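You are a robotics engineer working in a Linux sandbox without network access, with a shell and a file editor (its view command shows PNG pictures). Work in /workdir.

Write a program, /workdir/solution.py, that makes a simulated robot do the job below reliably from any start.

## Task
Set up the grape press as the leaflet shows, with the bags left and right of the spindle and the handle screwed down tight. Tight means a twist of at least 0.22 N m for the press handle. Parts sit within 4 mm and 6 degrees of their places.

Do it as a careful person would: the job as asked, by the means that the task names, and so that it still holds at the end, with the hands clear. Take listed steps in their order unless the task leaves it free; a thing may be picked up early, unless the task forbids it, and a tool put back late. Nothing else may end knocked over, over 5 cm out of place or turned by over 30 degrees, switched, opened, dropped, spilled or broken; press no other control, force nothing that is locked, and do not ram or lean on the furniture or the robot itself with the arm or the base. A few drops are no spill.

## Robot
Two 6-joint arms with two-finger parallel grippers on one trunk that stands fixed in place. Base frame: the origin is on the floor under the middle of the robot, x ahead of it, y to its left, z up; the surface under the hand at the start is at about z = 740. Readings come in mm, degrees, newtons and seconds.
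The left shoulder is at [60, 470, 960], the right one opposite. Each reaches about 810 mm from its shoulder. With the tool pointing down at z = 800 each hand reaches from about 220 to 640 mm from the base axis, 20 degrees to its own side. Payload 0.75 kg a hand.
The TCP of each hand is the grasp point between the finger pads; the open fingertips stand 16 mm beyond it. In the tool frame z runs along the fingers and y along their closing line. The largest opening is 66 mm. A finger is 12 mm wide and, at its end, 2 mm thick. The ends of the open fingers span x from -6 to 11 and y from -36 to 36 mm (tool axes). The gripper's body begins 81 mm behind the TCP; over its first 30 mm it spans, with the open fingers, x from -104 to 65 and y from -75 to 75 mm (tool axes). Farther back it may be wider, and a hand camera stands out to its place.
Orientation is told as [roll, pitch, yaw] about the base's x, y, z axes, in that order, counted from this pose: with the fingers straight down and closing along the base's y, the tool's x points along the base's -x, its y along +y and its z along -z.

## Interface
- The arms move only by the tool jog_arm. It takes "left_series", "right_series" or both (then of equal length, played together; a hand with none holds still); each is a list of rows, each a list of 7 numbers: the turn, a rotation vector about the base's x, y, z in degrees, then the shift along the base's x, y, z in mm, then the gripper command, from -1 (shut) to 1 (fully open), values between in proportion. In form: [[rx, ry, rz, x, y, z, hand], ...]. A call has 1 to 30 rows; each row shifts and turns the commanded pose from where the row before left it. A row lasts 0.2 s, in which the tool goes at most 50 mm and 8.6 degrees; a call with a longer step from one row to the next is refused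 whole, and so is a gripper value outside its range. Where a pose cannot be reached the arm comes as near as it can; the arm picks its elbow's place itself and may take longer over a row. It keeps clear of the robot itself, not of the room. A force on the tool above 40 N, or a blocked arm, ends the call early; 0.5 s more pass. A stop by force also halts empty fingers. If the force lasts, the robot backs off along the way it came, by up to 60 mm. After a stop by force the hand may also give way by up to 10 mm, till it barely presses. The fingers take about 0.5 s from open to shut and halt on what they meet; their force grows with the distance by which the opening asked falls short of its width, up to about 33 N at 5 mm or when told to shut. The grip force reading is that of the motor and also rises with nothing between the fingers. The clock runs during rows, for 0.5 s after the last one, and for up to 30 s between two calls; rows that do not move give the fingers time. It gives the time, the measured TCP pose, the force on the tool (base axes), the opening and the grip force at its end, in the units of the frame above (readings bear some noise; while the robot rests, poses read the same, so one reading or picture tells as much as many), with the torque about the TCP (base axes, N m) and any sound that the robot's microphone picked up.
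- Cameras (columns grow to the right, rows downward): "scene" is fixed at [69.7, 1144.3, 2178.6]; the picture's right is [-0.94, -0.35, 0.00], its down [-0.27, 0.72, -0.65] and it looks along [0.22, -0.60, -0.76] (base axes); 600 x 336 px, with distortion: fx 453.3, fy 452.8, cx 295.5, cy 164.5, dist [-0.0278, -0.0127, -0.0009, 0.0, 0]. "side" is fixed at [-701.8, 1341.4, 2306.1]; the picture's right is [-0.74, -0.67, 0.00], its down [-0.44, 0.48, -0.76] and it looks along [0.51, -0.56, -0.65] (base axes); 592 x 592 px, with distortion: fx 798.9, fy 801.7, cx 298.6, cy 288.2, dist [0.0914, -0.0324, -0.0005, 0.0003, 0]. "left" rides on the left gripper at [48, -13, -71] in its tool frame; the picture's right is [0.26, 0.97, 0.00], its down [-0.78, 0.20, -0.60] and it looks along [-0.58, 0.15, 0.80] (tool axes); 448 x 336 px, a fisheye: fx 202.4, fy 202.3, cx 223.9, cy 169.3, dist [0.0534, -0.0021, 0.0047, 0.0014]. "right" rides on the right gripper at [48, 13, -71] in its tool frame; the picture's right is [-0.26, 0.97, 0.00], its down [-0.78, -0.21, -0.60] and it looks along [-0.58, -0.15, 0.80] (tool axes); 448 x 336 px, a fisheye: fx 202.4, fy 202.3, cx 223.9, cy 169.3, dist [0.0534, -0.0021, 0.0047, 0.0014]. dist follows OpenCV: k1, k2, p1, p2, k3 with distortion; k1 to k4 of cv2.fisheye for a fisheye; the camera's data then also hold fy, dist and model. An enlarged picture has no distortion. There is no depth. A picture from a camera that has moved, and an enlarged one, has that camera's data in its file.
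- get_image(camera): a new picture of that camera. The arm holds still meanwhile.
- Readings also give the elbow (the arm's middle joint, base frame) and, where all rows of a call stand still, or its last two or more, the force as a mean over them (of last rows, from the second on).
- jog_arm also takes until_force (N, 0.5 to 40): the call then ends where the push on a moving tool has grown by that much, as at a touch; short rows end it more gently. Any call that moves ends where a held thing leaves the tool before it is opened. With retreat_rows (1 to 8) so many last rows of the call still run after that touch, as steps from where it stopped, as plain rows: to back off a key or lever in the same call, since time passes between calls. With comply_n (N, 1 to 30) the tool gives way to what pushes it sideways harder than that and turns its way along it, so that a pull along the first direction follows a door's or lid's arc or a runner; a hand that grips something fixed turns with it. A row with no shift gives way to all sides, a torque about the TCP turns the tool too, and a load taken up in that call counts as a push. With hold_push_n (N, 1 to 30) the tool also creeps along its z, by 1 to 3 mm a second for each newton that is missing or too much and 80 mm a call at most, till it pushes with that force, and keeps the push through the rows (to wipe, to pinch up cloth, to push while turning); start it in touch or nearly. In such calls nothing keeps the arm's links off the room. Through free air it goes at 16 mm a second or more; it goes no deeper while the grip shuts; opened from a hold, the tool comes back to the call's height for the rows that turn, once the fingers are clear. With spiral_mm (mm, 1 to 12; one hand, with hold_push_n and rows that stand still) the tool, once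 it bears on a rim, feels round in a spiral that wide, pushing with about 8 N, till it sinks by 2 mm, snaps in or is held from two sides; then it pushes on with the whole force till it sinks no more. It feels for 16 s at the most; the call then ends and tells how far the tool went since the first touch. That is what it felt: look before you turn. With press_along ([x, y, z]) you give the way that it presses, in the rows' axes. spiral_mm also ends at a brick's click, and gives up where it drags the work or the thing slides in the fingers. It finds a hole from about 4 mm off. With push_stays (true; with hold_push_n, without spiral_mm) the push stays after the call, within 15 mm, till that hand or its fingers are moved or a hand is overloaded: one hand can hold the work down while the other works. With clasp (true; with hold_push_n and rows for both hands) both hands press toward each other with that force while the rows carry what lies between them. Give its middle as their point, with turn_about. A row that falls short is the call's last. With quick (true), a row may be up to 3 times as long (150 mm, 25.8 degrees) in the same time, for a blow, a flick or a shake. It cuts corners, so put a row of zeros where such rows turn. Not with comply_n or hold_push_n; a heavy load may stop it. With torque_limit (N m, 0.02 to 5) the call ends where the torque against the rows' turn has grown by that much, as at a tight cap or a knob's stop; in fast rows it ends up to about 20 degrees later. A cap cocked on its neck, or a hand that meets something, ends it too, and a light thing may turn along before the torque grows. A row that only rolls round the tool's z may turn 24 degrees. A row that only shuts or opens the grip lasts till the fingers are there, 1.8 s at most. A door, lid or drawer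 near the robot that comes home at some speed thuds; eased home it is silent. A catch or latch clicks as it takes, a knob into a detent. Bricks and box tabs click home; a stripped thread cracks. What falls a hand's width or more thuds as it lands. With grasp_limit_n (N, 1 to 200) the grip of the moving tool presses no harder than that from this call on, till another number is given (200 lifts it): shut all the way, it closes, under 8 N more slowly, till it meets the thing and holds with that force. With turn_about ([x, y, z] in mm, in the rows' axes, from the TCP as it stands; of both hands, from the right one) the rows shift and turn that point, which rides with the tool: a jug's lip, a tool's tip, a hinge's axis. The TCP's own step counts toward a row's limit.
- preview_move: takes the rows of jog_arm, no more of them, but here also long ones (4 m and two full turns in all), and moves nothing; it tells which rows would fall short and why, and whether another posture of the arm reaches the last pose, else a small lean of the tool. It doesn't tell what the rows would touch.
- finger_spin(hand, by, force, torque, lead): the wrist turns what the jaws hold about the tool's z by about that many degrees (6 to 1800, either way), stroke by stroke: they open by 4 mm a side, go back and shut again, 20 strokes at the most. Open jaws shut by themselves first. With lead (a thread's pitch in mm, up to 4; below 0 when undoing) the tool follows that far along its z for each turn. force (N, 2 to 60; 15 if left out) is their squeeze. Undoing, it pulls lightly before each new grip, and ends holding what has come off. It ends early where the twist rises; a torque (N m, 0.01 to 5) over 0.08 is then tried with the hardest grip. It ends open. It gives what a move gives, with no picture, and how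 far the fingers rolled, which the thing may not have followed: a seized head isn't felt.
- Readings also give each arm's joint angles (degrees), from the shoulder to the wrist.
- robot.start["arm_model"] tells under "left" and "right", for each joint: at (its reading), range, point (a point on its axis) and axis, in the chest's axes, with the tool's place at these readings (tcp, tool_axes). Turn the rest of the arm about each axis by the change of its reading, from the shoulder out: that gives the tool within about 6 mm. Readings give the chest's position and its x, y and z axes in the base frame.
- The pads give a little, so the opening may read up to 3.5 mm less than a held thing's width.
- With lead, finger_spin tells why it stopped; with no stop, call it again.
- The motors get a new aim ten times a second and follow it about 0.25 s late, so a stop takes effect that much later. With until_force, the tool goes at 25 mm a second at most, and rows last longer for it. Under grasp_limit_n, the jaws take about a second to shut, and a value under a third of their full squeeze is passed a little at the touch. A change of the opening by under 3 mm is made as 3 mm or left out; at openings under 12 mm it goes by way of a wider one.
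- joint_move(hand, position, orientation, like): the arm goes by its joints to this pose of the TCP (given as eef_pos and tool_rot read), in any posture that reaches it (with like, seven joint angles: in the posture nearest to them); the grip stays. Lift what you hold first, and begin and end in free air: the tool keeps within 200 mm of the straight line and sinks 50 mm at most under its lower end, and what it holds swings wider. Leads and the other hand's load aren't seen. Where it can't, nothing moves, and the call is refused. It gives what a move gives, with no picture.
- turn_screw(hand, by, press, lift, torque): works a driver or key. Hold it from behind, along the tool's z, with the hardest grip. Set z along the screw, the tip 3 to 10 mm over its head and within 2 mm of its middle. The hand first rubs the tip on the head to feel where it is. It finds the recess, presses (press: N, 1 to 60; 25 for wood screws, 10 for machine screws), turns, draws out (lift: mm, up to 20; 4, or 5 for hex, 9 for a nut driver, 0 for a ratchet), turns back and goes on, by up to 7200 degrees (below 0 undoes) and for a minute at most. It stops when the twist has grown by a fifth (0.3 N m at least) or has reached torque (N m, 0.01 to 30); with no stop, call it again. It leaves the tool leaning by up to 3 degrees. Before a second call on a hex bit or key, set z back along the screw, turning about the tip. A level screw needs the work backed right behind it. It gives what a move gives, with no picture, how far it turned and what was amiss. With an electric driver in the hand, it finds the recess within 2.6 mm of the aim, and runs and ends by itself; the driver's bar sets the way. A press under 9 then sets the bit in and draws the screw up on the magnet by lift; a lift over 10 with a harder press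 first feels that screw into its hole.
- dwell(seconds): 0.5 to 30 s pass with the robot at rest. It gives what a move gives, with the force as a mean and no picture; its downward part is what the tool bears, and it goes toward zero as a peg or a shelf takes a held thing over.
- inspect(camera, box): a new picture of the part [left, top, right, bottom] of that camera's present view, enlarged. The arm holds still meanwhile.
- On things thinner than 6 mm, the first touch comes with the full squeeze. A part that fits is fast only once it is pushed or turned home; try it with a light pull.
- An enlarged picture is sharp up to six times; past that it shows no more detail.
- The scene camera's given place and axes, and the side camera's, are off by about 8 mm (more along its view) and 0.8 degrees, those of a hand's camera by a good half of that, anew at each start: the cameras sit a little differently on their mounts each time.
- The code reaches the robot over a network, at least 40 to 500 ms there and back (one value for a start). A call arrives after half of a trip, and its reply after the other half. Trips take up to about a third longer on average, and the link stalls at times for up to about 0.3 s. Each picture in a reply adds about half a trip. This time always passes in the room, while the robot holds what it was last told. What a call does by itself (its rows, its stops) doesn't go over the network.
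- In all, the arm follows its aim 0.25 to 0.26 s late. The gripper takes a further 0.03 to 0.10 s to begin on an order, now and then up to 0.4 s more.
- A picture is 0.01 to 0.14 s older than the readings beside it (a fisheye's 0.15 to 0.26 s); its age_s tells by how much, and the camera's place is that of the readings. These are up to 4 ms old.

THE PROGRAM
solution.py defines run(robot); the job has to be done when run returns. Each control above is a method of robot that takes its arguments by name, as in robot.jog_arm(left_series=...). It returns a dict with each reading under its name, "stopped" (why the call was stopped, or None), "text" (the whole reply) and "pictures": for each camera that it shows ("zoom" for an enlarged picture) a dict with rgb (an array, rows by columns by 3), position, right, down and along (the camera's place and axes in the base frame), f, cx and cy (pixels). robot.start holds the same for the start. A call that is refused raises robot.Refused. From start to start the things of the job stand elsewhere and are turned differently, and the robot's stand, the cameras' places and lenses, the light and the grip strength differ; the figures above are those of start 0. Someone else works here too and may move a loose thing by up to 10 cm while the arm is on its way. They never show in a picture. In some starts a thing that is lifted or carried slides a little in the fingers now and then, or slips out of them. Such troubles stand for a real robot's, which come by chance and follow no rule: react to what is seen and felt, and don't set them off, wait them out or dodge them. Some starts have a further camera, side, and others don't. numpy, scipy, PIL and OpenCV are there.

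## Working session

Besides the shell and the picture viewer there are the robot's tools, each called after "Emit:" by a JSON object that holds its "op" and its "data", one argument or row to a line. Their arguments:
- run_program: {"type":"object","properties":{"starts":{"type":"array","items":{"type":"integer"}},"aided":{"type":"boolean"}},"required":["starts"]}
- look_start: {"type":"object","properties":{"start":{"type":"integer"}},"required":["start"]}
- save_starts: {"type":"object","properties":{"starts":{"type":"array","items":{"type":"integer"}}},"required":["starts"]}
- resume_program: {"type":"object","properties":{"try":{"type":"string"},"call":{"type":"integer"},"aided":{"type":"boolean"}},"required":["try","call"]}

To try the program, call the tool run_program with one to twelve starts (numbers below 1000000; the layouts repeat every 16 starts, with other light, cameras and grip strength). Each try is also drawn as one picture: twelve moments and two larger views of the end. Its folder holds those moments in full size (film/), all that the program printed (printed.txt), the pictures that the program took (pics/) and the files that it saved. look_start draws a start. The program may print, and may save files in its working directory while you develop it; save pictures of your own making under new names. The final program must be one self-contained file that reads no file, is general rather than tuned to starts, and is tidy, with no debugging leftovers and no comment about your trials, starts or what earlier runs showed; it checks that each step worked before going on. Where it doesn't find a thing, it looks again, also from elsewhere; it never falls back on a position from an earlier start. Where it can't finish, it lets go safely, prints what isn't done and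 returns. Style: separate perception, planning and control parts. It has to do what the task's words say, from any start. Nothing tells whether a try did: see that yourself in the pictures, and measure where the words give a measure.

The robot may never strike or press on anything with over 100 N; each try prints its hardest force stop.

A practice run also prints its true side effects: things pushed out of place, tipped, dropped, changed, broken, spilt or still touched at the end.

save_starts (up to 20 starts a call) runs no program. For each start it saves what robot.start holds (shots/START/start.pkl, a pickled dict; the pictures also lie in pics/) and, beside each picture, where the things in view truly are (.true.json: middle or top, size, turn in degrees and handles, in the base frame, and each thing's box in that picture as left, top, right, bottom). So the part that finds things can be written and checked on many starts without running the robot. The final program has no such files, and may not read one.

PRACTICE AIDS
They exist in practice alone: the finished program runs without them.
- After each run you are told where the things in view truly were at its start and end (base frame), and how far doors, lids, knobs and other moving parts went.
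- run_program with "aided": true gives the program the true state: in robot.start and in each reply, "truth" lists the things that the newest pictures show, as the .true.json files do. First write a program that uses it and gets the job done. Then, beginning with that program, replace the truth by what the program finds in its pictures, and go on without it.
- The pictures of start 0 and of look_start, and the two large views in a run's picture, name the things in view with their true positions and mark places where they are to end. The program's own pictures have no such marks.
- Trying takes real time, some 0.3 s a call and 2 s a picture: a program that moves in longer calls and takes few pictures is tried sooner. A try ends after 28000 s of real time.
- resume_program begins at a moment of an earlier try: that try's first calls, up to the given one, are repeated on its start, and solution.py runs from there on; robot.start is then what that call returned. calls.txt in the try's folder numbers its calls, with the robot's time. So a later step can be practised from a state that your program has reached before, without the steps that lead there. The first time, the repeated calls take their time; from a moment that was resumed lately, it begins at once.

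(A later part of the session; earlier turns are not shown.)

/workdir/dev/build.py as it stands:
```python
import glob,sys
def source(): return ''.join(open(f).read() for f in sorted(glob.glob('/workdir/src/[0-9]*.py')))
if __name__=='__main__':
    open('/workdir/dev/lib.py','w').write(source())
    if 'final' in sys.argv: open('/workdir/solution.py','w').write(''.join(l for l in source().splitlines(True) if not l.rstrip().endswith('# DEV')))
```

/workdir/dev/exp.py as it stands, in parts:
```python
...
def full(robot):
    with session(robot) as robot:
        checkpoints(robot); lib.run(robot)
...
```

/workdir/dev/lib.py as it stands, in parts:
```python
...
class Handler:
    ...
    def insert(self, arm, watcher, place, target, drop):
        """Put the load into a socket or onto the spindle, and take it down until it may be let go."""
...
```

```bash
cd /workdir; cat src/30_parts.py src/60_control.py
```

```text
# ======================================================================================
# Models of the press and its parts
# ======================================================================================

TABLE_Z = 740.0
# Heights in the base's own frame, whose origin lies on the table under the spindle.
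DISH_FLOOR, SOCKET_TOP, THREAD_START, SPINDLE_TIP = 40.0, 60.0, 208.5, 221.7
SOCKET_APOTHEM = 66.7
HOOP_DEPTH = 19.0  # how far the staves reach into the hoop
THREAD_PITCH, BAR_HEIGHT = 3.0, 18.0  # the latter over the handle's underside
RACK_FLOOR, RACK_TOP = 6.0, 24.0
RACK_SLOTS = [shift(x, y, RACK_FLOOR) for x in (-66, -22, 22, 66) for y in (-40, 40)]
PAD = np.array([1.5, 0.0, 11.0])  # where the fingertips bear, in the tool frame


class Grasp:
    """A way to hold a part: the tool's pose in the part's frame and the width between the pads."""

    def __init__(self, pose, width, cost=0.0):
        self.pose, self.width, self.cost = pose, width, cost


def pinch(pad, toward, tilt, roll, width, cost=0.0):
    """The grasp with the pads at a point and the fingers tilted from straight down toward an azimuth."""
    pose = shift(*pad) @ turn(2, toward) @ turn(1, -tilt) @ TOOL_DOWN @ turn(2, roll) @ shift(*-PAD)
    return Grasp(pose, width, cost + 0.01 * tilt)


def pad_height(lowest, tilt):
    """Height of the pads when the fingertips' lowest corner is at the given height."""
    return lowest + 5 * np.cos(np.radians(tilt)) + 5.5 * np.sin(np.radians(tilt))


def leanings(most, step=5):
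    return itertools.product(range(0, most + 1, step), (0, 180))


class Kind:
    """What is known about a sort of part; its origin is the middle of its underside."""

    def __init__(self, name, solids, edges=(), grasps=(), symmetry=1, most_drop=0.0, pick_gap=14.0, release_gap=8.0,
                 shell=None, roughness=0.25, leans=(0,)):
        self.name, self.solids, self.grasps, self.leans = name, solids, list(grasps), leans
        self.shell, self.roughness = shell or solids, roughness  # what the eye sees of it, and how closely
        self.edges = np.vstack([np.empty((0, 13)), *edges])
        self.symmetry, self.round = symmetry, symmetry > 8
        self.turns = turn(2, np.arange(symmetry) * 360.0 / symmetry)
        self.most_drop, self.pick_gap, self.release_gap = most_drop, pick_gap, release_gap
        self.corners = np.vstack([solid.corners for solid in solids])
        self.height = self.corners[:, 2].max()
        self.middle = np.array([0, 0, self.height / 2])
        self.radius = np.linalg.norm(self.corners - self.middle, axis=1).max()

    def points(self):
        """Points that cover the part, and the opening of a ring."""
        points = np.vstack([solid.surface(12) for solid in ([Solid(self.corners)] if self.symmetry == 8 else self.solids)])
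        return points[np.unique(np.floor(points / 10), axis=0, return_index=True)[1]]


def stave_kind():
    body = loft(rectangle(3.5, 19.5, 0), rectangle(5, 21, 1.5), rectangle(5, 21, 113.5), rectangle(3.5, 19.5, 115))
    grasps = []
    for tilt, roll in leanings(85):
        for depth in (17, 11):
            shallow = 0.06 * (17 - depth)
            grasps.append(pinch((0, -6 * np.sin(np.radians(tilt)), 115 - depth), 90, tilt, roll, 10, shallow))
            grasps.append(pinch((0, 0, 115 - depth), 0, tilt, roll, 42, shallow + 0.3))
        if tilt >= 70:
            grasps.append(pinch((-2, 0, 106), 0, tilt, roll, 42, 1.0))
    return Kind("stave", [body], [solid_edges(body, 2)], grasps, symmetry=2, most_drop=15)


BAG_RADIUS, BAG_CENTRE = 54.0, -31.0


def segment(radius, chord, z, centre=BAG_CENTRE + 1.1):
    """Outline of a circle cut off at some distance from its centre."""
    half_angle = np.degrees(np.arccos(chord / radius))
    return polar(radius, np.linspace(-half_angle, half_angle, 25), z) + [centre, 0, 0]


def bag_kind():
    body = loft(*(segment(BAG_RADIUS, 8, z, BAG_CENTRE) for z in (0, 70)))
    cloth = loft(segment(48.7, 9.7, 0), segment(50.7, 7, 10), segment(52.5, 6.7, 25), segment(53, 6.6, 50),
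                 segment(51.7, 6.8, 60), segment(45.7, 11, 69.5))
    edges = [solid_edges(cloth, 2, creases=False), cord_edges(segment(53.8, 6, 34.5), 0.9, 2.5)]
    grasps = []
    for (tilt, roll), sense, lowest, aside in itertools.product(leanings(65), (-1, 1), (48, 54, 59), (8, 14, 19)):
        thickness = np.sqrt(BAG_RADIUS ** 2 - aside ** 2) + BAG_CENTRE + 23
        grasps.append(pinch((thickness / 2 - 23, -sense * aside, pad_height(lowest, tilt)), 90 * sense, tilt, roll,
                            thickness, 0.03 * aside + 0.05 * (lowest - 48)))
    return Kind("bag", [body], edges, grasps, most_drop=14, pick_gap=18, release_gap=5, shell=[cloth], roughness=0.7,
                leans=tuple(range(-24, 25, 6)))


def hoop_kind():
    walls = [loft(*(octagon(apothem, z)[[i - 1, i]] for apothem, z in ((76, 0), (73, 0), (76, 22), (62.8, 22), (62.8, 19))))
             for i in range(8)]
    edges = [solid_edges(loft(octagon(76, 0), octagon(76, 22)), 3), rim_edges(octagon(62.8, 22), 3)]
    grasps = [pinch((69.25, 0, pad_height(10, tilt)), 90 * sense, tilt, roll, 13.5)
              for (tilt, roll), sense in itertools.product(leanings(60), (-1, 1))]
    return Kind("hoop", walls, edges, grasps, symmetry=8, most_drop=16, pick_gap=18)


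def round_kind(name, layers, mouth, lowest, most_drop):
    """A part turned about its bore, from (radius, bottom, top, bevel) layers; it is held by the top one."""
    solids = [disc(*layer) for layer in layers]
    radius, _, top, _ = layers[-1]
    edges = [solid_edges(solid, layers[0][0] / 18) for solid in solids]
    edges += [rim_edges(circle(mouth, top), 1.5), rim_edges(circle(7, top + 7 - mouth), 1.5)]
    grasps = [pinch((0, 0, pad_height(lowest, tilt)), 0, tilt, roll, 2 * radius) for tilt, roll in leanings(60)]
    return Kind(name, solids, edges, grasps, symmetry=24, most_drop=most_drop)


def handle_kind():
    along_x = shift(z=BAR_HEIGHT) @ turn(1, 90)
    arms = [Solid(apply(along_x, np.vstack([circle(4.5, sense * end, 24) for end in (15, 58)]))) for sense in (-1, 1)]
    ball = np.vstack([circle(9.2 * np.cos(slope), 9.2 * np.sin(slope), 16) for slope in np.radians(range(-60, 61, 30))])
    solids = [disc(17, 0, 22, 0.8), *arms, *(Solid(ball + [sense * 64.2, 0, BAR_HEIGHT]) for sense in (-1, 1))]
    edges = [solid_edges(solid, 1.5, creases=solid is solids[0]) for solid in solids] + [rim_edges(circle(8, 22), 1.5)]
    grasps = [pinch((0, 0, pad_height(5, tilt)), toward, tilt, roll, 34, 0.01 * abs(toward))
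              for tilt, roll in leanings(60) for toward in range(-50, 51, 10)]
    fingers = GRIPPER["left"].points(34)
    grasps = [grasp for grasp in grasps if min(solid.clearance(apply(grasp.pose, fingers)) for solid in solids[1:]) > 1.5]
    return Kind("handle", solids, edges, grasps, symmetry=2)


def base_kind():
    dish = loft(circle(101.2, 38, 90), circle(104.85, 56, 90))
    spindle = loft(circle(6, DISH_FLOOR, 24), circle(6, SPINDLE_TIP - 6, 24), circle(4, SPINDLE_TIP, 24))
    spout = loft(*(np.array([[-95, -27, z], [-95, 27, z], [-129, -14, z], [-129, 14, z]]) for z in (36, 56)))
    socket = np.vstack([rim_edges(rectangle(6.83 + wall, 22.7 + wall, SOCKET_TOP), 4) for wall in (-1.4, 1.4)])
    sockets = [placed_edges(socket, turn(2, 45 * i) @ shift(x=SOCKET_APOTHEM)) for i in range(8)]
    rim = solid_edges(dish, 4, creases=False)
    rim = rim[(rim[:, 0] > -95) & (np.abs(rim[:, 5]) < 0.5)]
    collar = loft(octagon(75, DISH_FLOOR), octagon(75, SOCKET_TOP - 0.5))
    return Kind("base", [dish, collar, spout, spindle], [rim, solid_edges(spindle, 4, creases=False), *sockets])


def rack_kinds():
    plate = loft(rectangle(92, 80, 0), rectangle(92, 80, RACK_TOP))
    staves = [Solid(apply(slot, STAVE.corners)) for slot in RACK_SLOTS]
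    full = Kind("rack of staves", [plate, *staves], [placed_edges(STAVE.edges, slot) for slot in RACK_SLOTS], symmetry=2)
    return Kind("rack", [plate], [solid_edges(plate, 4)], symmetry=2), full


STAVE, BAG, HOOP, HANDLE = stave_kind(), bag_kind(), hoop_kind(), handle_kind()
BOARD = round_kind("board", [(57, 0, 14, 1), (20, 14, 30, 1)], mouth=7.6, lowest=17, most_drop=30)
SPACER = round_kind("spacer", [(26, 0, 24, 0.8)], mouth=8.9, lowest=5, most_drop=20)
WASHER = round_kind("washer", [(21, 0, 9, 0.8)], mouth=8.8, lowest=1, most_drop=10)
BASE, (RACK, FULL_RACK) = base_kind(), rack_kinds()
LEAFLET = Kind("leaflet", [box((x, 450), (-265, 265), (0, z)) for x, z in ((190, 70), (210, 150), (235, 240), (260, 330))])
STAND = Kind("robot stand", [box((-100, 185), (-640, 640), (0, 105))])
UNSEEN = Kind("unseen things", [box((230, 900), (-800, 800), (0, 240)), box((690, 900), (-800, 800), (0, 330))])
MOVED = Kind("parts that someone may have moved", [box((-250, 300), (-680, 680), (0, 60))])
CLUTTER = Kind("unseen parts", [box((-250, 300), (-680, 680), (0, 125))])


class Place:
    """A pose at which to set a part down. From mouth above it on, a socket or the spindle leaves little room.

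    On the way down to the mouth the part keeps aside, along its own x. A place with play does not centre the part.
    """

    def __init__(self, kind, pose, mouth=0.0, aside=0.0, yaws=(0,), play=False):
        self.kind, self.pose, self.mouth, self.yaws, self.play = kind, pose, mouth, np.array(yaws), play
        self.poses, self.detour = pose @ turn(2, self.yaws), shift(*aside * pose[:3, 0])
        self.snug = mouth > 0 and not aside

    def miss(self, pose):
        """Distance and angle by which a pose of the part is off this place."""
        relative = inverse(self.pose) @ pose
        yaw = 0.0 if self.kind.round else np.abs(wrap(heading(relative[:3, 0]) - self.yaws, 360 / self.kind.symmetry)).min()
        return (np.linalg.norm(apply(relative, self.kind.middle) - self.kind.middle),
                np.hypot(yaw, angle_between(relative[:3, 2], UP)))


def leaflet_places(base):
    """The places of the parts in the leaflet's order, far staves first; the handle's is where the thread begins."""
    depth = SOCKET_TOP - DISH_FLOOR
    places = [Place(BAG, base @ turn(2, yaw) @ shift(x=-BAG_CENTRE, z=DISH_FLOOR), depth, aside=20) for yaw in (90, -90)]
    places += [Place(STAVE, base @ turn(2, yaw) @ shift(x=SOCKET_APOTHEM, z=DISH_FLOOR), depth)
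               for yaw in (0, -45, 45, -90, 90, -135, 135, 180)]
    places.append(Place(HOOP, base @ shift(z=DISH_FLOOR + STAVE.height - HOOP_DEPTH), HOOP_DEPTH, play=True))
    level = DISH_FLOOR + BAG.height
    for kind in (BOARD, SPACER, SPACER, WASHER):
        places.append(Place(kind, base @ shift(z=level), SPINDLE_TIP - level))
        level += kind.height
    return places + [Place(HANDLE, base @ shift(z=THREAD_START), SPINDLE_TIP - THREAD_START, yaws=range(0, 180, 15))]


def upright(pose, level):
    """The pose of a part that stands on a level."""
    return shift(pose[0, 3], pose[1, 3], level) @ turn(2, heading(pose[:3, 0]))


class Thing:
    """A part as the robot believes it to lie."""

    def __init__(self, kind, pose):
        self.kind, self.pose = kind, pose
        self.in_place = self.lost = False

    def found_at(self, pose):
        on_table = pose[2, 3] < TABLE_Z + 3 and angle_between(pose[:3, 2], UP) < 5
        self.pose, self.lost = upright(pose, TABLE_Z) if on_table else pose, False

    def middle(self):
        return apply(self.pose, self.kind.middle)

    def solids(self):
        return [(solid, self.pose) for solid in self.kind.solids]


# ======================================================================================
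# Control
# ======================================================================================

LOG = []  # DEV
PROBE = lambda arm: ""  # DEV
CHECKPOINT = lambda name, thing: None  # DEV
class Trouble(Exception):
    """A step did not go as planned."""


class GiveUp(Exception):
    """The job cannot be finished."""


class Blocked(Trouble):
    """A hand does not get to where it was sent."""


def reported_tool(reply, hand):
    pose = shift(*reply[hand + "_eef_pos"])
    pose[:3, :3] = Rotation.from_euler("xyz", reply[hand + "_tool_rot"], degrees=True).as_matrix()
    return pose @ TOOL_DOWN


def reported_camera(picture):
    pose = shift(*picture["position"])
    axes = np.array([picture["right"], picture["down"], picture["along"]]).T
    pose[:3, :3] = Rotation.from_matrix(axes).as_matrix()
    return pose


class Arm:
    """One arm with its gripper and camera. Poses and joint angles are true ones, not readings."""
    # The soft joints come to rest off their aim: by their weight, and by friction against the last motion.
    DROOP, DROOP_PER_LOAD = np.array([0, -0.33, 0, 0, 0, 0]), np.array([0, 0.16, 0.19, 0.2, 0, 0])
    LAG, LAG_PER_LOAD = np.array([0.07, 0.28, 0.35, 0.15, 0.17, 0.08]), np.array([0, 0.055, 0, 0, 0, 0])
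    DEAD_BAND = np.array([0.06, 0.3, 0.25, 0.15, 0.15, 0.2])
    GIVE = 0.19  # degrees per N m

    def __init__(self, robot, hand):
        self.robot, self.hand, self.lens = robot, hand, robot.start["pictures"][hand]
        self.model = ArmModel(hand, inverse(reported_tool(robot.start, hand)) @ reported_camera(self.lens))
        self.take_readings(robot.start)
        self.grip, self.trim, self.direction = 1.0, np.zeros(6), np.zeros(6)
        self.aim = self.resting_aim()  # the commanded pose, from which the robot counts its rows
        self.synchronised = False  # whether the robot is known to have the same aim
        self.load, self.held_width = None, 0.0  # the Thing in the hand, with its pose in the tool frame

    def take_readings(self, reply):
        """Joint readings, made finer by the reported tool pose."""
        coarse, back = np.delete(reply[self.hand + "_joint angles"], 2), inverse(reported_tool(reply, self.hand))

        def residuals(joints):
            miss = back @ tool_pose(self.hand, joints)
            return np.r_[(joints - coarse) / 0.04, miss[:3, 3] / 0.1, rotation_vector(miss) / 0.07]

        self.readings = robust_fit(residuals, coarse, 0, 1, iterations=1)
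        self.opening, self.force, self.moment = (reply[f"{self.hand}_{name}"] for name in ("grip_width", "force", "moment"))
        self.finger_force = reply[self.hand + "_finger_force"]  # DEV

    def joints(self):
        return self.model.true_joints(self.readings)

    def pose(self):
        return tool_pose(self.hand, self.joints())

    def load_pose(self):
        return self.pose() @ self.load.pose

    def solids(self):
        return arm_solids(self.hand, self.joints(), self.opening)

    def balls(self, joints=None):
        load = [np.append(self.load.middle(), self.load.kind.radius)] if self.load else np.empty((0, 4))
        return arm_balls(self.hand, self.joints() if joints is None else joints, load)

    def allowance(self, joints):
        """By how much the soft joints have to be aimed off, to come to rest at a posture."""
        torques = gravity_torques(self.hand, joints)
        return self.direction * (self.LAG + self.LAG_PER_LOAD * np.abs(torques)) - self.DROOP - self.DROOP_PER_LOAD * torques

    def resting_aim(self):
        """The aim at which the arm would rest in free air as it does now."""
        return tool_pose(self.hand, self.readings + self.allowance(self.joints()))

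    def astray(self):
        """How far the arm is from where its aim should put it, in millimetres; a degree counts as six."""
        step = step_between(self.resting_aim(), self.aim)
        return max(np.linalg.norm(step[3:]), 6 * np.linalg.norm(step[:3]))

    def rows_for(self, aims):
        """The aims, with more in between where a step is too long for a row."""
        return [pose for a, b in zip([self.aim, *aims], aims) for pose in poses_toward(a, b, 49, 8.4)]

    def series(self, aims):
        """The rows that take the commanded pose through the aims."""
        rows = [[*step_between(a, b).tolist(), self.grip] for a, b in zip([self.aim, *aims], aims)]
        return {self.hand + "_series": rows}

    def in_reach(self, aims):
        """Ask the robot whether it can take the tool through the aims."""
        stride = (len(aims) + 29) // 30
        try:
            text = self.robot.preview_move(**self.series(aims[(len(aims) - 1) % stride::stride]))["text"]
            if "every row is in reach" not in text: print('   PREVIEW', self.hand, len(aims), text[:200], solve_joints(self.hand, aims[-1]).round())  # DEV
            return "every row is in reach" in text
        except self.robot.Refused:
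            return False

    def play(self, aims):
        """Take the commanded pose through the aims, with one row for each where the step is short enough."""
        path = self.rows_for(aims)
        for first in range(0, len(path), 30):
            part = path[first:first + 30]
            reply = self.robot.jog_arm(**self.series(part))
            self.take_readings(reply)
            self.aim = reported_tool(reply, self.hand) if reply["stopped"] else part[-1]
            if reply["stopped"]:
                raise Trouble(f"the {self.hand} arm {reply['stopped']}")
            if self.astray() > 50:
                self.aim = self.resting_aim()
                raise Trouble(f"the {self.hand} arm does not follow its aim")

    def wait(self, seconds):
        self.take_readings(self.robot.dwell(seconds=seconds))

    def regain_aim(self, rise):
        """Rise clear of what the hand may touch. If it is far from where it should be, reckon its aim anew."""
        self.trim, self.synchronised = np.zeros(6), False
        postures = [solve_joints(self.hand, shift(z=height) @ self.pose(), min(JOINT_LOW[2], self.joints()[2]))
                    for height in np.linspace(0, rise, 6)[1:]]
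        aims = self.aims_through(postures) if rise else [self.aim]
        self.take_readings(self.robot.jog_arm(**self.series(self.rows_for(aims))))
        self.aim = aims[-1]
        print('   regain', self.hand, rise, 'astray', round(self.astray(), 1))  # DEV
        if self.astray() > 25:
            self.aim = self.resting_aim()

    def synchronise(self):
        """In free air, give the robot the aim as an absolute pose."""
        angles = Rotation.from_matrix((self.aim @ TOOL_DOWN)[:3, :3]).as_euler("xyz", degrees=True)
        before = self.pose()  # DEV
        try:
            reply = self.robot.joint_move(hand=self.hand, position=self.aim[:3, 3].tolist(), orientation=angles.tolist(),
                                          like=np.insert(self.readings, 2, 0).tolist())
        except self.robot.Refused:
            print('   SYNC refused', self.hand)  # DEV
            return
        self.take_readings(reply)
        self.synchronised = not reply["stopped"]
        print('   sync', self.hand, step_between(before, self.pose()).round(1))  # DEV

    def aims_through(self, postures, extra=0.0, still_shoulder=False):
        """One aim for each posture, such that the soft joints end up there, and the last one once more."""
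        if np.abs(np.diff([self.joints(), *postures], axis=0)).max() > 45:
            raise Trouble(f"the {self.hand} wrist would have to swing round")
        aims, last = [], self.joints()
        shoulder = solve_joints(self.hand, self.aim)[1]
        for joints in postures:
            moving = np.abs(joints - last) > self.DEAD_BAND
            self.direction = np.where(moving, np.sign(joints - last), self.direction)
            last = np.where(moving, joints, last)
            aim = self.model.readings(joints) + self.allowance(joints) + self.trim + extra
            aim[1:3] = shoulder if still_shoulder else min(aim[1], JOINT_HIGH[1] + 0.9), max(aim[2], 15.0)
            aims.append(tool_pose(self.hand, aim))
        return aims + aims[-1:]

    def paced(self, corners, pace):
        """Postures along the corners, about pace mm apart, with gentle ends."""
        corners = np.array(corners)
        legs = np.diff(corners, axis=0)
        travel = np.linalg.norm(np.diff(tool_pose(self.hand, corners)[:, :3, 3], axis=0), axis=1)
        marks = np.r_[0, np.cumsum(np.maximum(travel, 7 * np.abs(legs).max(1)) + 1e-6)]
        share = np.linspace(0, 1, int(1.3 * marks[-1] / pace) + 2)[1:]
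        share = 0.4 * share + 0.3 * (1 - np.cos(np.pi * share))
        return [np.array([np.interp(s * marks[-1], marks, column) for column in corners.T]) for s in share]

    def follow(self, route):
        """Travel along a route, unless the robot says that it cannot. Tells whether it did."""
        up, across, down = route
        postures = self.paced(up, 18) if len(up) > 1 else []
        for leg in zip(across, across[1:]):
            postures += self.paced(leg, 40)
        postures += self.paced(down, 18) if len(down) > 1 else []
        self.trim *= 0.5
        aims = self.aims_through(postures)
        possible = self.in_reach(aims)
        if possible:
            self.play(aims)
        return possible

    def without_shoulder(self, pose, point):
        """A posture that takes a point of the tool to its aim by the less sticky joints alone, or None."""
        def residuals(others):
            tool = tool_pose(self.hand, np.insert(others, 1, now[1]))
            return np.r_[(apply(tool, point) - apply(pose, point)) / 0.25, rotation_vector(tool @ inverse(pose))]

        now, exact = self.joints(), solve_joints(self.hand, pose)
        others = robust_fit(residuals, np.delete(exact, 1), 0, 1, iterations=2)
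        good = abs(exact[1] - now[1]) < 1.2 and np.linalg.norm(residuals(others)) < 0.8 and others[1] > JOINT_LOW[2] - 4
        return np.insert(others, 1, now[1]) if good else None

    def glide(self, pose, point=PAD, pace=8.0, push=0.0, toward=-UP):
        """Go straight to a pose nearby, pressing the point on with so many newtons. Returns the joints' shortfall."""
        start = self.pose()
        step = step_between(start, pose)  # DEV
        postures = solve_joints(self.hand, np.array(poses_toward(start, pose, pace, pace / 4)), JOINT_LOW[2] - 4)
        fine = self.without_shoulder(pose, point)
        if fine is not None:
            postures = np.linspace(self.joints(), fine, len(postures) + 1)[1:]
        pressing = joint_torques(self.hand, arm_frames(self.hand, postures[-1]), [(5, push, apply(pose, point))], toward)
        self.play(self.aims_through(postures, self.GIVE * pressing, fine is not None))
        LOG.append(dict(hand=self.hand, fine=fine is not None, want=postures[-1], got=self.joints(), start=solve_joints(self.hand, start), readings=self.readings, aim=solve_joints(self.hand, self.aim), trim=self.trim.copy(), direction=self.direction.copy(), push=push, n=self.robot.n, miss=self.miss(pose, point), step=step, force=self.force, moment=self.moment, load=self.load and self.load.kind.name))  # DEV
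        return (postures[-1] - self.joints()) * [1, fine is None, 1, 1, 1, 1]

    def miss(self, pose, point):
        """How far a point of the tool frame is from where the pose would put it."""
        return apply(self.pose(), point) - apply(pose, point)

    def settle(self, pose, point, tolerance, rise_tolerance=3.0, tries=4):
        """Glide and trim until a point of the tool frame is within the tolerances, sideways and in height."""
        for attempt in range(tries + 3):
            shortfall, miss = self.glide(pose, point), self.miss(pose, point)
            size, aside = np.linalg.norm(miss), np.hypot(*miss[:2])
            if abs(miss[2]) > 5: print('      far', attempt, miss.round(1), shortfall.round(2), self.direction, self.trim.round(2), self.force)  # DEV
            if miss[2] > rise_tolerance and self.force[2] > 16:
                break
            self.trim = np.clip(self.trim + (min(0.7, 5 / size) if size > 2.5 else 0.4) * shortfall, -2, 2)
            if aside < tolerance + 0.08 * attempt and abs(miss[2]) < rise_tolerance:
                return
            if attempt + 1 >= tries and aside < tolerance + 4 and abs(miss[2]) < rise_tolerance + 3:
                return
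        self.trim = np.zeros(6)
        self.rise(1)
        raise Blocked(f"the {self.hand} hand is held up by something")

    def hold_load_at(self, pose, tolerance, rise_tolerance=3.0, tries=4):
        self.settle(pose @ inverse(self.load.pose), self.load.pose[:3, 3], tolerance, rise_tolerance, tries)

    def trace(self, poses):
        """Pass through the poses, one to a row."""
        self.play(self.aims_through(solve_joints(self.hand, np.array(poses), JOINT_LOW[2] - 4)))

    def rise(self, height):
        self.glide(shift(z=height) @ self.pose())

    def open_to(self, opening):
        self.grip = float(np.clip(2 * opening / MAX_OPENING - 1, -1, 1))
        self.play([self.aim] * 3)

    def blank_view(self, joints=None):
        """What the camera's geometry is at a posture, without taking a picture."""
        return View(self.lens, self.model.camera(self.joints() if joints is None else joints))

    def picture(self, points=None, border=0.1, wait=True):
        """The camera's whole view, or the part of it round the points, enlarged."""
        if wait:
            self.wait(0.5)
        view = self.blank_view()
        if points is None:
            return View(self.robot.get_image(camera=self.hand)["pictures"][self.hand], view.pose)
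        pixels = np.clip(view.project(points), 0, view.size)
        middle, half = (pixels.min(0) + pixels.max(0)) / 2, max((0.5 + border) * np.ptp(pixels, axis=0).max(), 35)
        corners = np.r_[np.maximum(middle - half, 0), np.minimum(middle + half, view.size)]
        return View(self.robot.inspect(camera=self.hand, box=[int(c) for c in corners])["pictures"]["zoom"], view.pose)
```

```bash
cd /workdir; cat src/40_perception.py; sed -n 1,220p src/10_geometry.py | grep -n "^def \|^class " ; cat dev/harness.py
```

```text
# ======================================================================================
# Perception
# ======================================================================================

class View:
    """A picture, the pose of the camera that took it, and the solids known to be in its way."""

    def __init__(self, picture, pose, screens=()):
        self.picture, self.rgb, self.pose, self.screens = picture, picture["rgb"], pose, list(screens)
        self.focal = np.array([picture["f"], picture.get("fy", picture["f"])])
        self.centre = np.array([picture["cx"], picture["cy"]])
        self.fisheye = np.array(picture["dist"][:4]) if picture.get("model") == "fisheye" else None
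        self.size = np.array(self.rgb.shape[1::-1])
        self.doubt = None  # how far the camera may be from its pose along each axis, where that matters

    @property
    def eye(self):
        return self.pose[:3, 3]

    def behind(self, screens):
        """The same view with more things known to be in its way."""
        return View(self.picture, self.pose, self.screens + screens)

    def bend(self, angle):
        return angle * np.polyval(np.append(self.fisheye[::-1], 1), angle ** 2)

    def project(self, points):
        local = (points - self.eye) @ self.pose[:3, :3]
        if self.fisheye is None:
            scale = 1 / np.maximum(local[..., 2], 1e-3)
        else:
            radius = np.hypot(local[..., 0], local[..., 1]) + 1e-9
            scale = self.bend(np.minimum(np.arctan2(radius, local[..., 2]), 1.6)) / radius
        return local[..., :2] * scale[..., None] * self.focal + self.centre

    def rays(self, pixels):
        flat = (np.asarray(pixels, float) - self.centre) / self.focal
        radius = np.linalg.norm(flat, axis=-1, keepdims=True) + 1e-9
        table = np.linspace(0, 1.5, 300)
        angle = np.arctan(radius) if self.fisheye is None else np.interp(radius, self.bend(table), table)
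        return np.concatenate([flat / radius * np.sin(angle), np.cos(angle)], -1) @ self.pose[:3, :3].T

    def on_level(self, pixels, z):
        rays = self.rays(pixels)
        return self.eye + rays * (z - self.eye[2]) / np.minimum(rays[..., 2:], -1e-3)

    def frames(self, pixels, border=3):
        inside = ((pixels >= border) & (pixels <= self.size - 1 - border)).all(-1)
        return inside if self.fisheye is None else inside & (np.linalg.norm(pixels - self.centre, axis=-1) < 235)

    def smooth(self):
        return cv2.GaussianBlur(self.rgb.astype(np.float32), (0, 0), 0.8)

    def clear(self):
        """Mask of the pixels whose line of sight reaches the table."""
        pixels = np.dstack(np.meshgrid(*(np.arange(1.5, size, 4) for size in self.size)))
        behind = hidden(self.eye, self.on_level(pixels, TABLE_Z).reshape(-1, 3), self.screens, 2.0)
        mask = self.frames(pixels, 0) & ~behind.reshape(pixels.shape[:2])
        return cv2.resize(mask.astype(np.float32), tuple(map(int, self.size)))

    def tints(self):
        """Logarithms of red over green, blue over green, and green, each against the table's."""
        pixels = np.dstack(np.meshgrid(*(np.arange(0, size, 4) for size in self.size)))
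        x, y, _ = np.moveaxis(self.on_level(pixels, TABLE_Z), -1, 0)
        table = (self.clear[::4, ::4] > 0.9) & (x > 320) & (x < 700) & (np.abs(y) < 550)
        colours = self.smooth[::4, ::4][table] if table.sum() > 50 else self.smooth.reshape(-1, 3)
        red, green, blue = np.moveaxis(np.log((self.smooth + 4) / (np.median(colours, 0) + 4)), -1, 0)
        return np.dstack([red - green, blue - green, green])

    def edge_maps(self):
        """Edge strength and direction (as a vector of doubled angle), ever more blurred."""
        gx, gy = (contrast(cv2.Sobel(self.smooth, -1, *order) / 4, self.smooth) for order in ((1, 0), (0, 1)))
        field = np.dstack([(gx * gx - gy * gy).sum(2), 2 * (gx * gy).sum(2)])
        energy = (gx * gx + gy * gy).sum(2)
        floor = 0.04 ** 2 + 4 * np.median(energy) + 0.7 * cv2.GaussianBlur(energy, (0, 0), 1.5)
        field /= (energy + floor)[..., None]
        return {blur: cv2.GaussianBlur(field, (0, 0), blur) for blur in (1, 2, 4, 8)}


def contrast(change, colour):
    """A colour change relative to the brightness, with changes of hue counted double."""
    tone = unit(colour + 10)
    lighter = np.sum(change * tone, -1, keepdims=True) * tone
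    return (2 * change - lighter) / (np.linalg.norm(colour, axis=-1, keepdims=True) + 40)


def sample(image, pixels):
    grid = pixels.reshape(len(pixels), -1, 2).astype(np.float32)
    values = cv2.remap(image, grid, None, cv2.INTER_LINEAR, borderMode=cv2.BORDER_REPLICATE)
    return values.reshape(pixels.shape[:-1] + image.shape[2:])


def hidden(eye, points, screens, grow):
    result = np.zeros(len(points), bool)
    for solid, pose in screens:
        back = inverse(pose)
        result |= solid.blocks(apply(back, eye), apply(back, points), grow)
    return result


def facing_edges(kind, pose, eye):
    """The edges of a part that show from the eye if nothing else is in the way."""
    edges = placed_edges(kind.edges, pose)
    front = np.einsum("nfk,nk->nf", edges[:, 6:12].reshape(-1, 2, 3), eye - edges[:, :3]) > 0
    edges = edges[(front[:, 0] != front[:, 1]) | (front.all(1) & (edges[:, 12] > 0))]
    return edges[~hidden(eye, edges[:, :3], [(solid, pose) for solid in kind.shell], -0.3)]


NUDGE = 0.01  # of the prior spread, for derivatives


class Trace:
    """A part's visible edges in one view, and how they move there with each of the nudges."""

    def __init__(self, view, kind, pose, nudges, most=500):
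        edges = facing_edges(kind, pose, view.eye)
        edges = edges[view.frames(view.project(edges[:, :3]))]
        edges = edges[~hidden(view.eye, edges[:, :3], view.screens, 2.0)]
        edges = edges[::max(1, len(edges) // most)]
        self.view, self.points = view, edges[:, :3]
        self.pixels = view.project(self.points)
        self.tangents = unit(view.project(self.points + 0.1 * edges[:, 3:6]) - self.pixels)
        self.normals = self.tangents[:, ::-1] * [-1, 1]
        self.motion = (view.project(apply(nudges, self.points)) - self.pixels) / NUDGE
        self.across = np.einsum("knc,nc->nk", self.motion, self.normals)
        self.slack = max(1.0, kind.roughness * view.focal[0] / np.linalg.norm(apply(pose, kind.middle) - view.eye))  # pixels

    def support(self, guesses, blur, stride):
        """How well the picture's edges agree with each guess."""
        pixels = self.pixels[::stride] + np.tensordot(guesses, self.motion[:, ::stride], 1)
        nx, ny = self.normals[::stride].T
        field = sample(self.view.edge_maps[blur], pixels)
        return field[..., 0] @ (nx * nx - ny * ny) + field[..., 1] @ (2 * nx * ny)

    def nearest_edges(self, reach):
        """For each point the offset across it to the best edge nearby, and that edge's strength."""
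        steps = np.arange(-reach - 1, reach + 1.1, 0.5)
        grid = (self.pixels[:, None, None] + self.normals[:, None, None] * steps[:, None, None]
                + self.tangents[:, None, None] * np.arange(-3, 3.1, 1.5)[:, None])
        colours = sample(self.view.smooth, grid).mean(2)
        strength = np.linalg.norm(contrast(colours[:, 2:] - colours[:, :-2], colours.mean(1, keepdims=True)), axis=-1)
        before, peak, after = strength[:, :-2], strength[:, 1:-1], strength[:, 2:]
        steps = steps[2:-2]
        merit = np.where((peak >= before) & (peak >= after), np.sqrt(peak) / (1 + (steps / reach) ** 2), 0)
        best = np.arange(len(merit)), merit.argmax(1)
        fine = 0.25 * (before[best] - after[best]) / np.minimum(before[best] - 2 * peak[best] + after[best], -1e-9)
        return steps[best[1]] + np.clip(fine, -0.5, 0.5), peak[best] * (merit[best] > 0)


class Fit:
    """A measured pose, the share and number of edge points found where it puts them, and its doubt."""

    def __init__(self, pose, share=0.0, count=0, doubt=np.full(6, np.inf)):
        self.pose, self.share, self.count, self.doubt = pose, share, count, doubt


def search_pose(traces, rng, swarm=1200):
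    """The best-supported guess, in units of the spread, by a swarm that closes in on it."""
    across = np.vstack([trace.across for trace in traces])
    stiffness, size = across.T @ across / len(across), across.shape[1]
    stride = max(1, len(across) // 200)
    guesses = rng.normal(size=(swarm, size)) * rng.choice([0.5, 1.2], (swarm, 1))
    blurs = [blur for blur in (8, 4, 4, 2, 2, 1, 1) if blur <= max(2, np.sqrt(np.trace(stiffness)) / 2)]
    for blur in blurs:
        support = sum(trace.support(guesses, blur, stride) for trace in traces)
        merit = support / max(support.max(), 1e-6) - 0.012 * (guesses ** 2).sum(1)
        elite = guesses[np.argsort(-merit)[:swarm // 20]]
        scatter = np.linalg.cholesky(np.linalg.inv(4 * np.eye(size) + 3 * stiffness / blur ** 2))
        guesses = np.vstack([elite, np.repeat(elite, 19, 0) + rng.normal(size=(19 * len(elite), size)) @ scatter.T])
    return guesses[0]


def fit_pose(kind, pose, views, spread, frame=None, seed=0):
    """Match a part's edges to the views. Spread: the prior turns and shifts in the frame's axes."""
    frame = pose @ shift(*kind.middle) if frame is None else frame
    spread, doubted = np.array(spread, float), [view for view in views if view.doubt is not None]
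    x = np.zeros(6 + 3 * len(doubted))

    def seen_from(view, x):
        """The part's pose as one view has it: each doubted view has a shift of its own."""
        moved = frame @ screw(x[:6] * spread) @ inverse(frame) @ pose
        return shift(*x[6:].reshape(-1, 3)[doubted.index(view)] * view.doubt) @ moved if view in doubted else moved

    def trace_in(view):
        now = seen_from(view, x)
        return Trace(view, kind, now, np.array([seen_from(view, x + step) for step in NUDGE * np.eye(len(x))]) @ inverse(now))

    for reach in (None, 3, 2, 1.5):
        traces = [trace for trace in map(trace_in, views) if len(trace.points) >= 12]
        if not traces:
            return Fit(pose)
        if reach is None:
            x = search_pose(traces, np.random.default_rng(seed))
            continue
        offsets, strengths = map(np.concatenate, zip(*(trace.nearest_edges(reach * trace.slack) for trace in traces)))
        slack = np.concatenate([np.full(len(trace.points), trace.slack) for trace in traces])
        offsets, across = offsets / slack, np.vstack([trace.across for trace in traces]) / slack[:, None]
        trust, step = strengths ** 2 / (strengths ** 2 + 0.025 ** 2), np.zeros(len(x))
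        for _ in range(4):
            weights = trust / (1 + ((offsets - across @ step) / (reach / 3)) ** 2) / 1.5 ** 2
            information = across.T @ (across * weights[:, None]) + np.eye(len(x))
            step = np.linalg.solve(information, across.T @ (weights * offsets) - x)
        x = x + step
    good = (np.abs(offsets - across @ step) < 1.0) & (strengths > 0.015)
    return Fit(rigid(seen_from(None, x)), good.mean(), good.sum(), np.sqrt(np.diag(np.linalg.inv(information)))[:6] * spread)


def best_fit(kind, pose, views, spread, frame=None, widenings=(1, 2, 4)):
    """Fit with ever wider priors until most of the edges are found."""
    fits = []
    for seed, widening in enumerate(widenings):
        fits.append(fit_pose(kind, pose, views, widening * np.array(spread), frame, seed))
        if fits[-1].share > 0.78:
            break
    return max(fits, key=lambda fit: fit.share - 0.03 * fits.index(fit))
22:def turn(axis, angle):
33:def shift(x=0.0, y=0.0, z=0.0):
39:def screw(step):
46:def rotation_vector(matrix):
50:def step_between(start, end):
55:def poses_toward(start, end, shift_per_step, turn_per_step):
62:def inverse(pose):
69:def rigid(pose):
74:def apply(pose, points):
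81:def unit(vector):
85:def angle_between(a, b):
89:def wrap(angle, period=360.0):
93:def heading(vector):
97:def polar(radius, azimuth, z=0.0):
102:def robust_fit(residuals, start, robust_rows, scale, iterations=3):
115:class Solid:
154:def box(x, y, z):
158:def circle(radius, z=0.0, sides=48):
162:def octagon(apothem, z=0.0):
166:def rectangle(half_x, half_y, z=0.0):
170:def loft(*outlines):
174:def disc(radius, low, high, bevel):
179:def edge_samples(starts, ends, faces, crease, spacing):
189:def solid_edges(solid, spacing, creases=True):
200:def rim_edges(outline, spacing, facing=UP):
206:def cord_edges(outline, radius, spacing):
218:def placed_edges(edges, pose):
"""dev only: logging robot proxy + checkpoints"""
import pickle, os, time, numpy as np
T={}; T0=time.time()
import lib
np.set_printoptions(suppress=True,linewidth=200)
class Proxy:
    def __init__(s,robot,n=0): s._r=robot; s.n=n; s.Refused=robot.Refused; s.start=robot.start; s.truth=robot.start.get('truth'); s.time=0
    def __getattr__(s,name):
        f=getattr(s._r,name)
        def call(**k):
            s.n+=1; t=time.time(); r=f(**k); T.setdefault(name,[]).append(time.time()-t)
            if r.get('truth'): s.truth=r['truth']
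            s.time=r.get('time_s',s.time)
            snd=[(k,v) for k,v in r.items() if 'sound' in k and v]
            if snd: print('   SOUND',s.n,snd)
            if r.get('stopped'): print('   STOPPED',s.n,r['stopped'])
            return r
        return call
class P(pickle.Pickler):
    def persistent_id(s,o):
        if isinstance(o,Proxy): return 'robot'
        if isinstance(o,lib.Kind): return [k for k,v in vars(lib).items() if v is o][0]
class U(pickle.Unpickler):
    def persistent_load(s,i): return s.robot if i=='robot' else getattr(lib,i)
def save(name,robot,obj):
    with open(name+'.ck','wb') as f: P(f).dump((robot.n,obj))
    print('checkpoint',name,'call',robot.n,'time',robot.time)
def load(path,robot=None):
    with open(path if path.startswith('/') else f'/workdir/runs/{path}.ck','rb') as f:
        u=U(f); u.robot=robot; n,obj=u.load()
    if robot is not None: robot.n=n
    return obj
VIEWS=[]; ROBOT=[]; FITS=[]
_pic=lib.Arm.picture
def flush(keep):
    while len(VIEWS)>keep:
        d=VIEWS.pop(0); v=lib.View({k:x for k,x in d['view'].picture.items()},d['view'].pose,d['view'].screens); v.doubt=d['view'].doubt
        v.rgb=v.picture['rgb']=None; v.screens=[(s.corners.astype(np.float32),p) for s,p in v.screens]; d['view']=v
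        with open('views.pk','ab') as f: P(f).dump(d)
def picture(s,*a,**k):
    v=_pic(s,*a,**k); v.n=s.robot.n; ROBOT[:]=[s.robot]; VIEWS.append(dict(n=s.robot.n,hand=s.hand,readings=s.readings.copy(),opening=s.opening,view=v)); flush(6); return v
lib.Arm.picture=picture
_bf=lib.best_fit
def best_fit(kind,pose,views,spread,frame=None,**k):
    import inspect
    f=_bf(kind,pose,views,spread,frame,**k)
    if ROBOT:
        word={'spacer':'block'}.get(kind.name,kind.name); m=lib.apply(f.pose,kind.middle)
        t=min([t for t in ROBOT[0].truth or [] if word in t['name']],key=lambda t:np.linalg.norm(m-t['centre']),default=None)
        f.truth=t and np.r_[m-t['centre'],t['tilt']]
        FITS.append(dict(by=inspect.stack()[2].function,n=ROBOT[0].n,kind=kind,pose=pose,spread=spread,frame=frame,views=[getattr(v,'n',None) for v in views],fit=f.pose,share=f.share,truth=t))
    return f
def _wrap(kind,pose,views,spread,frame=None,widenings=(1,2,4)): return best_fit(kind,pose,views,spread,frame,widenings=widenings)
lib.best_fit=_wrap
def views(run,only=None):
    import glob,cv2
    out=[]; files=iter(sorted((p for p in glob.glob(f'/workdir/runs/{run}/pics/*.png') if '/000_' not in p),key=lambda p:int(os.path.basename(p).split('_')[0])))
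    with open(f'/workdir/runs/{run}/views.pk','rb') as f:
        while f.peek(1):
            u=U(f); u.robot=None; d=u.load(); v=d['view']; name=next(files)
            if only is not None and d['n'] not in only: continue
            v.rgb=v.picture['rgb']=cv2.imread(name)[:,:,::-1].copy()
            v.screens=[(lib.Solid(c),p) for c,p in v.screens]; out.append(d)
    return out
lib.Arm.interrupted=False; lib.Thing.lost=False
def dump():
    import resource
    pickle.dump(lib.LOG,open('glides.pk','wb')); flush(0); P(open('fits.pk','wb')).dump(FITS)
    print('wall',round(time.time()-T0),'cpu',round(time.process_time()),'MB',resource.getrusage(0).ru_maxrss//1024,{k:(len(v),round(sum(v))) for k,v in T.items()})
```

```bash
cd /workdir; python3 dev/build.py; cat > solution.py <<'E'
import sys; sys.path.insert(0,'/workdir/dev')
from exp import *
def probe(arm):
    return ''
def run(robot): full(robot)
E
```

```text
(no output)
```

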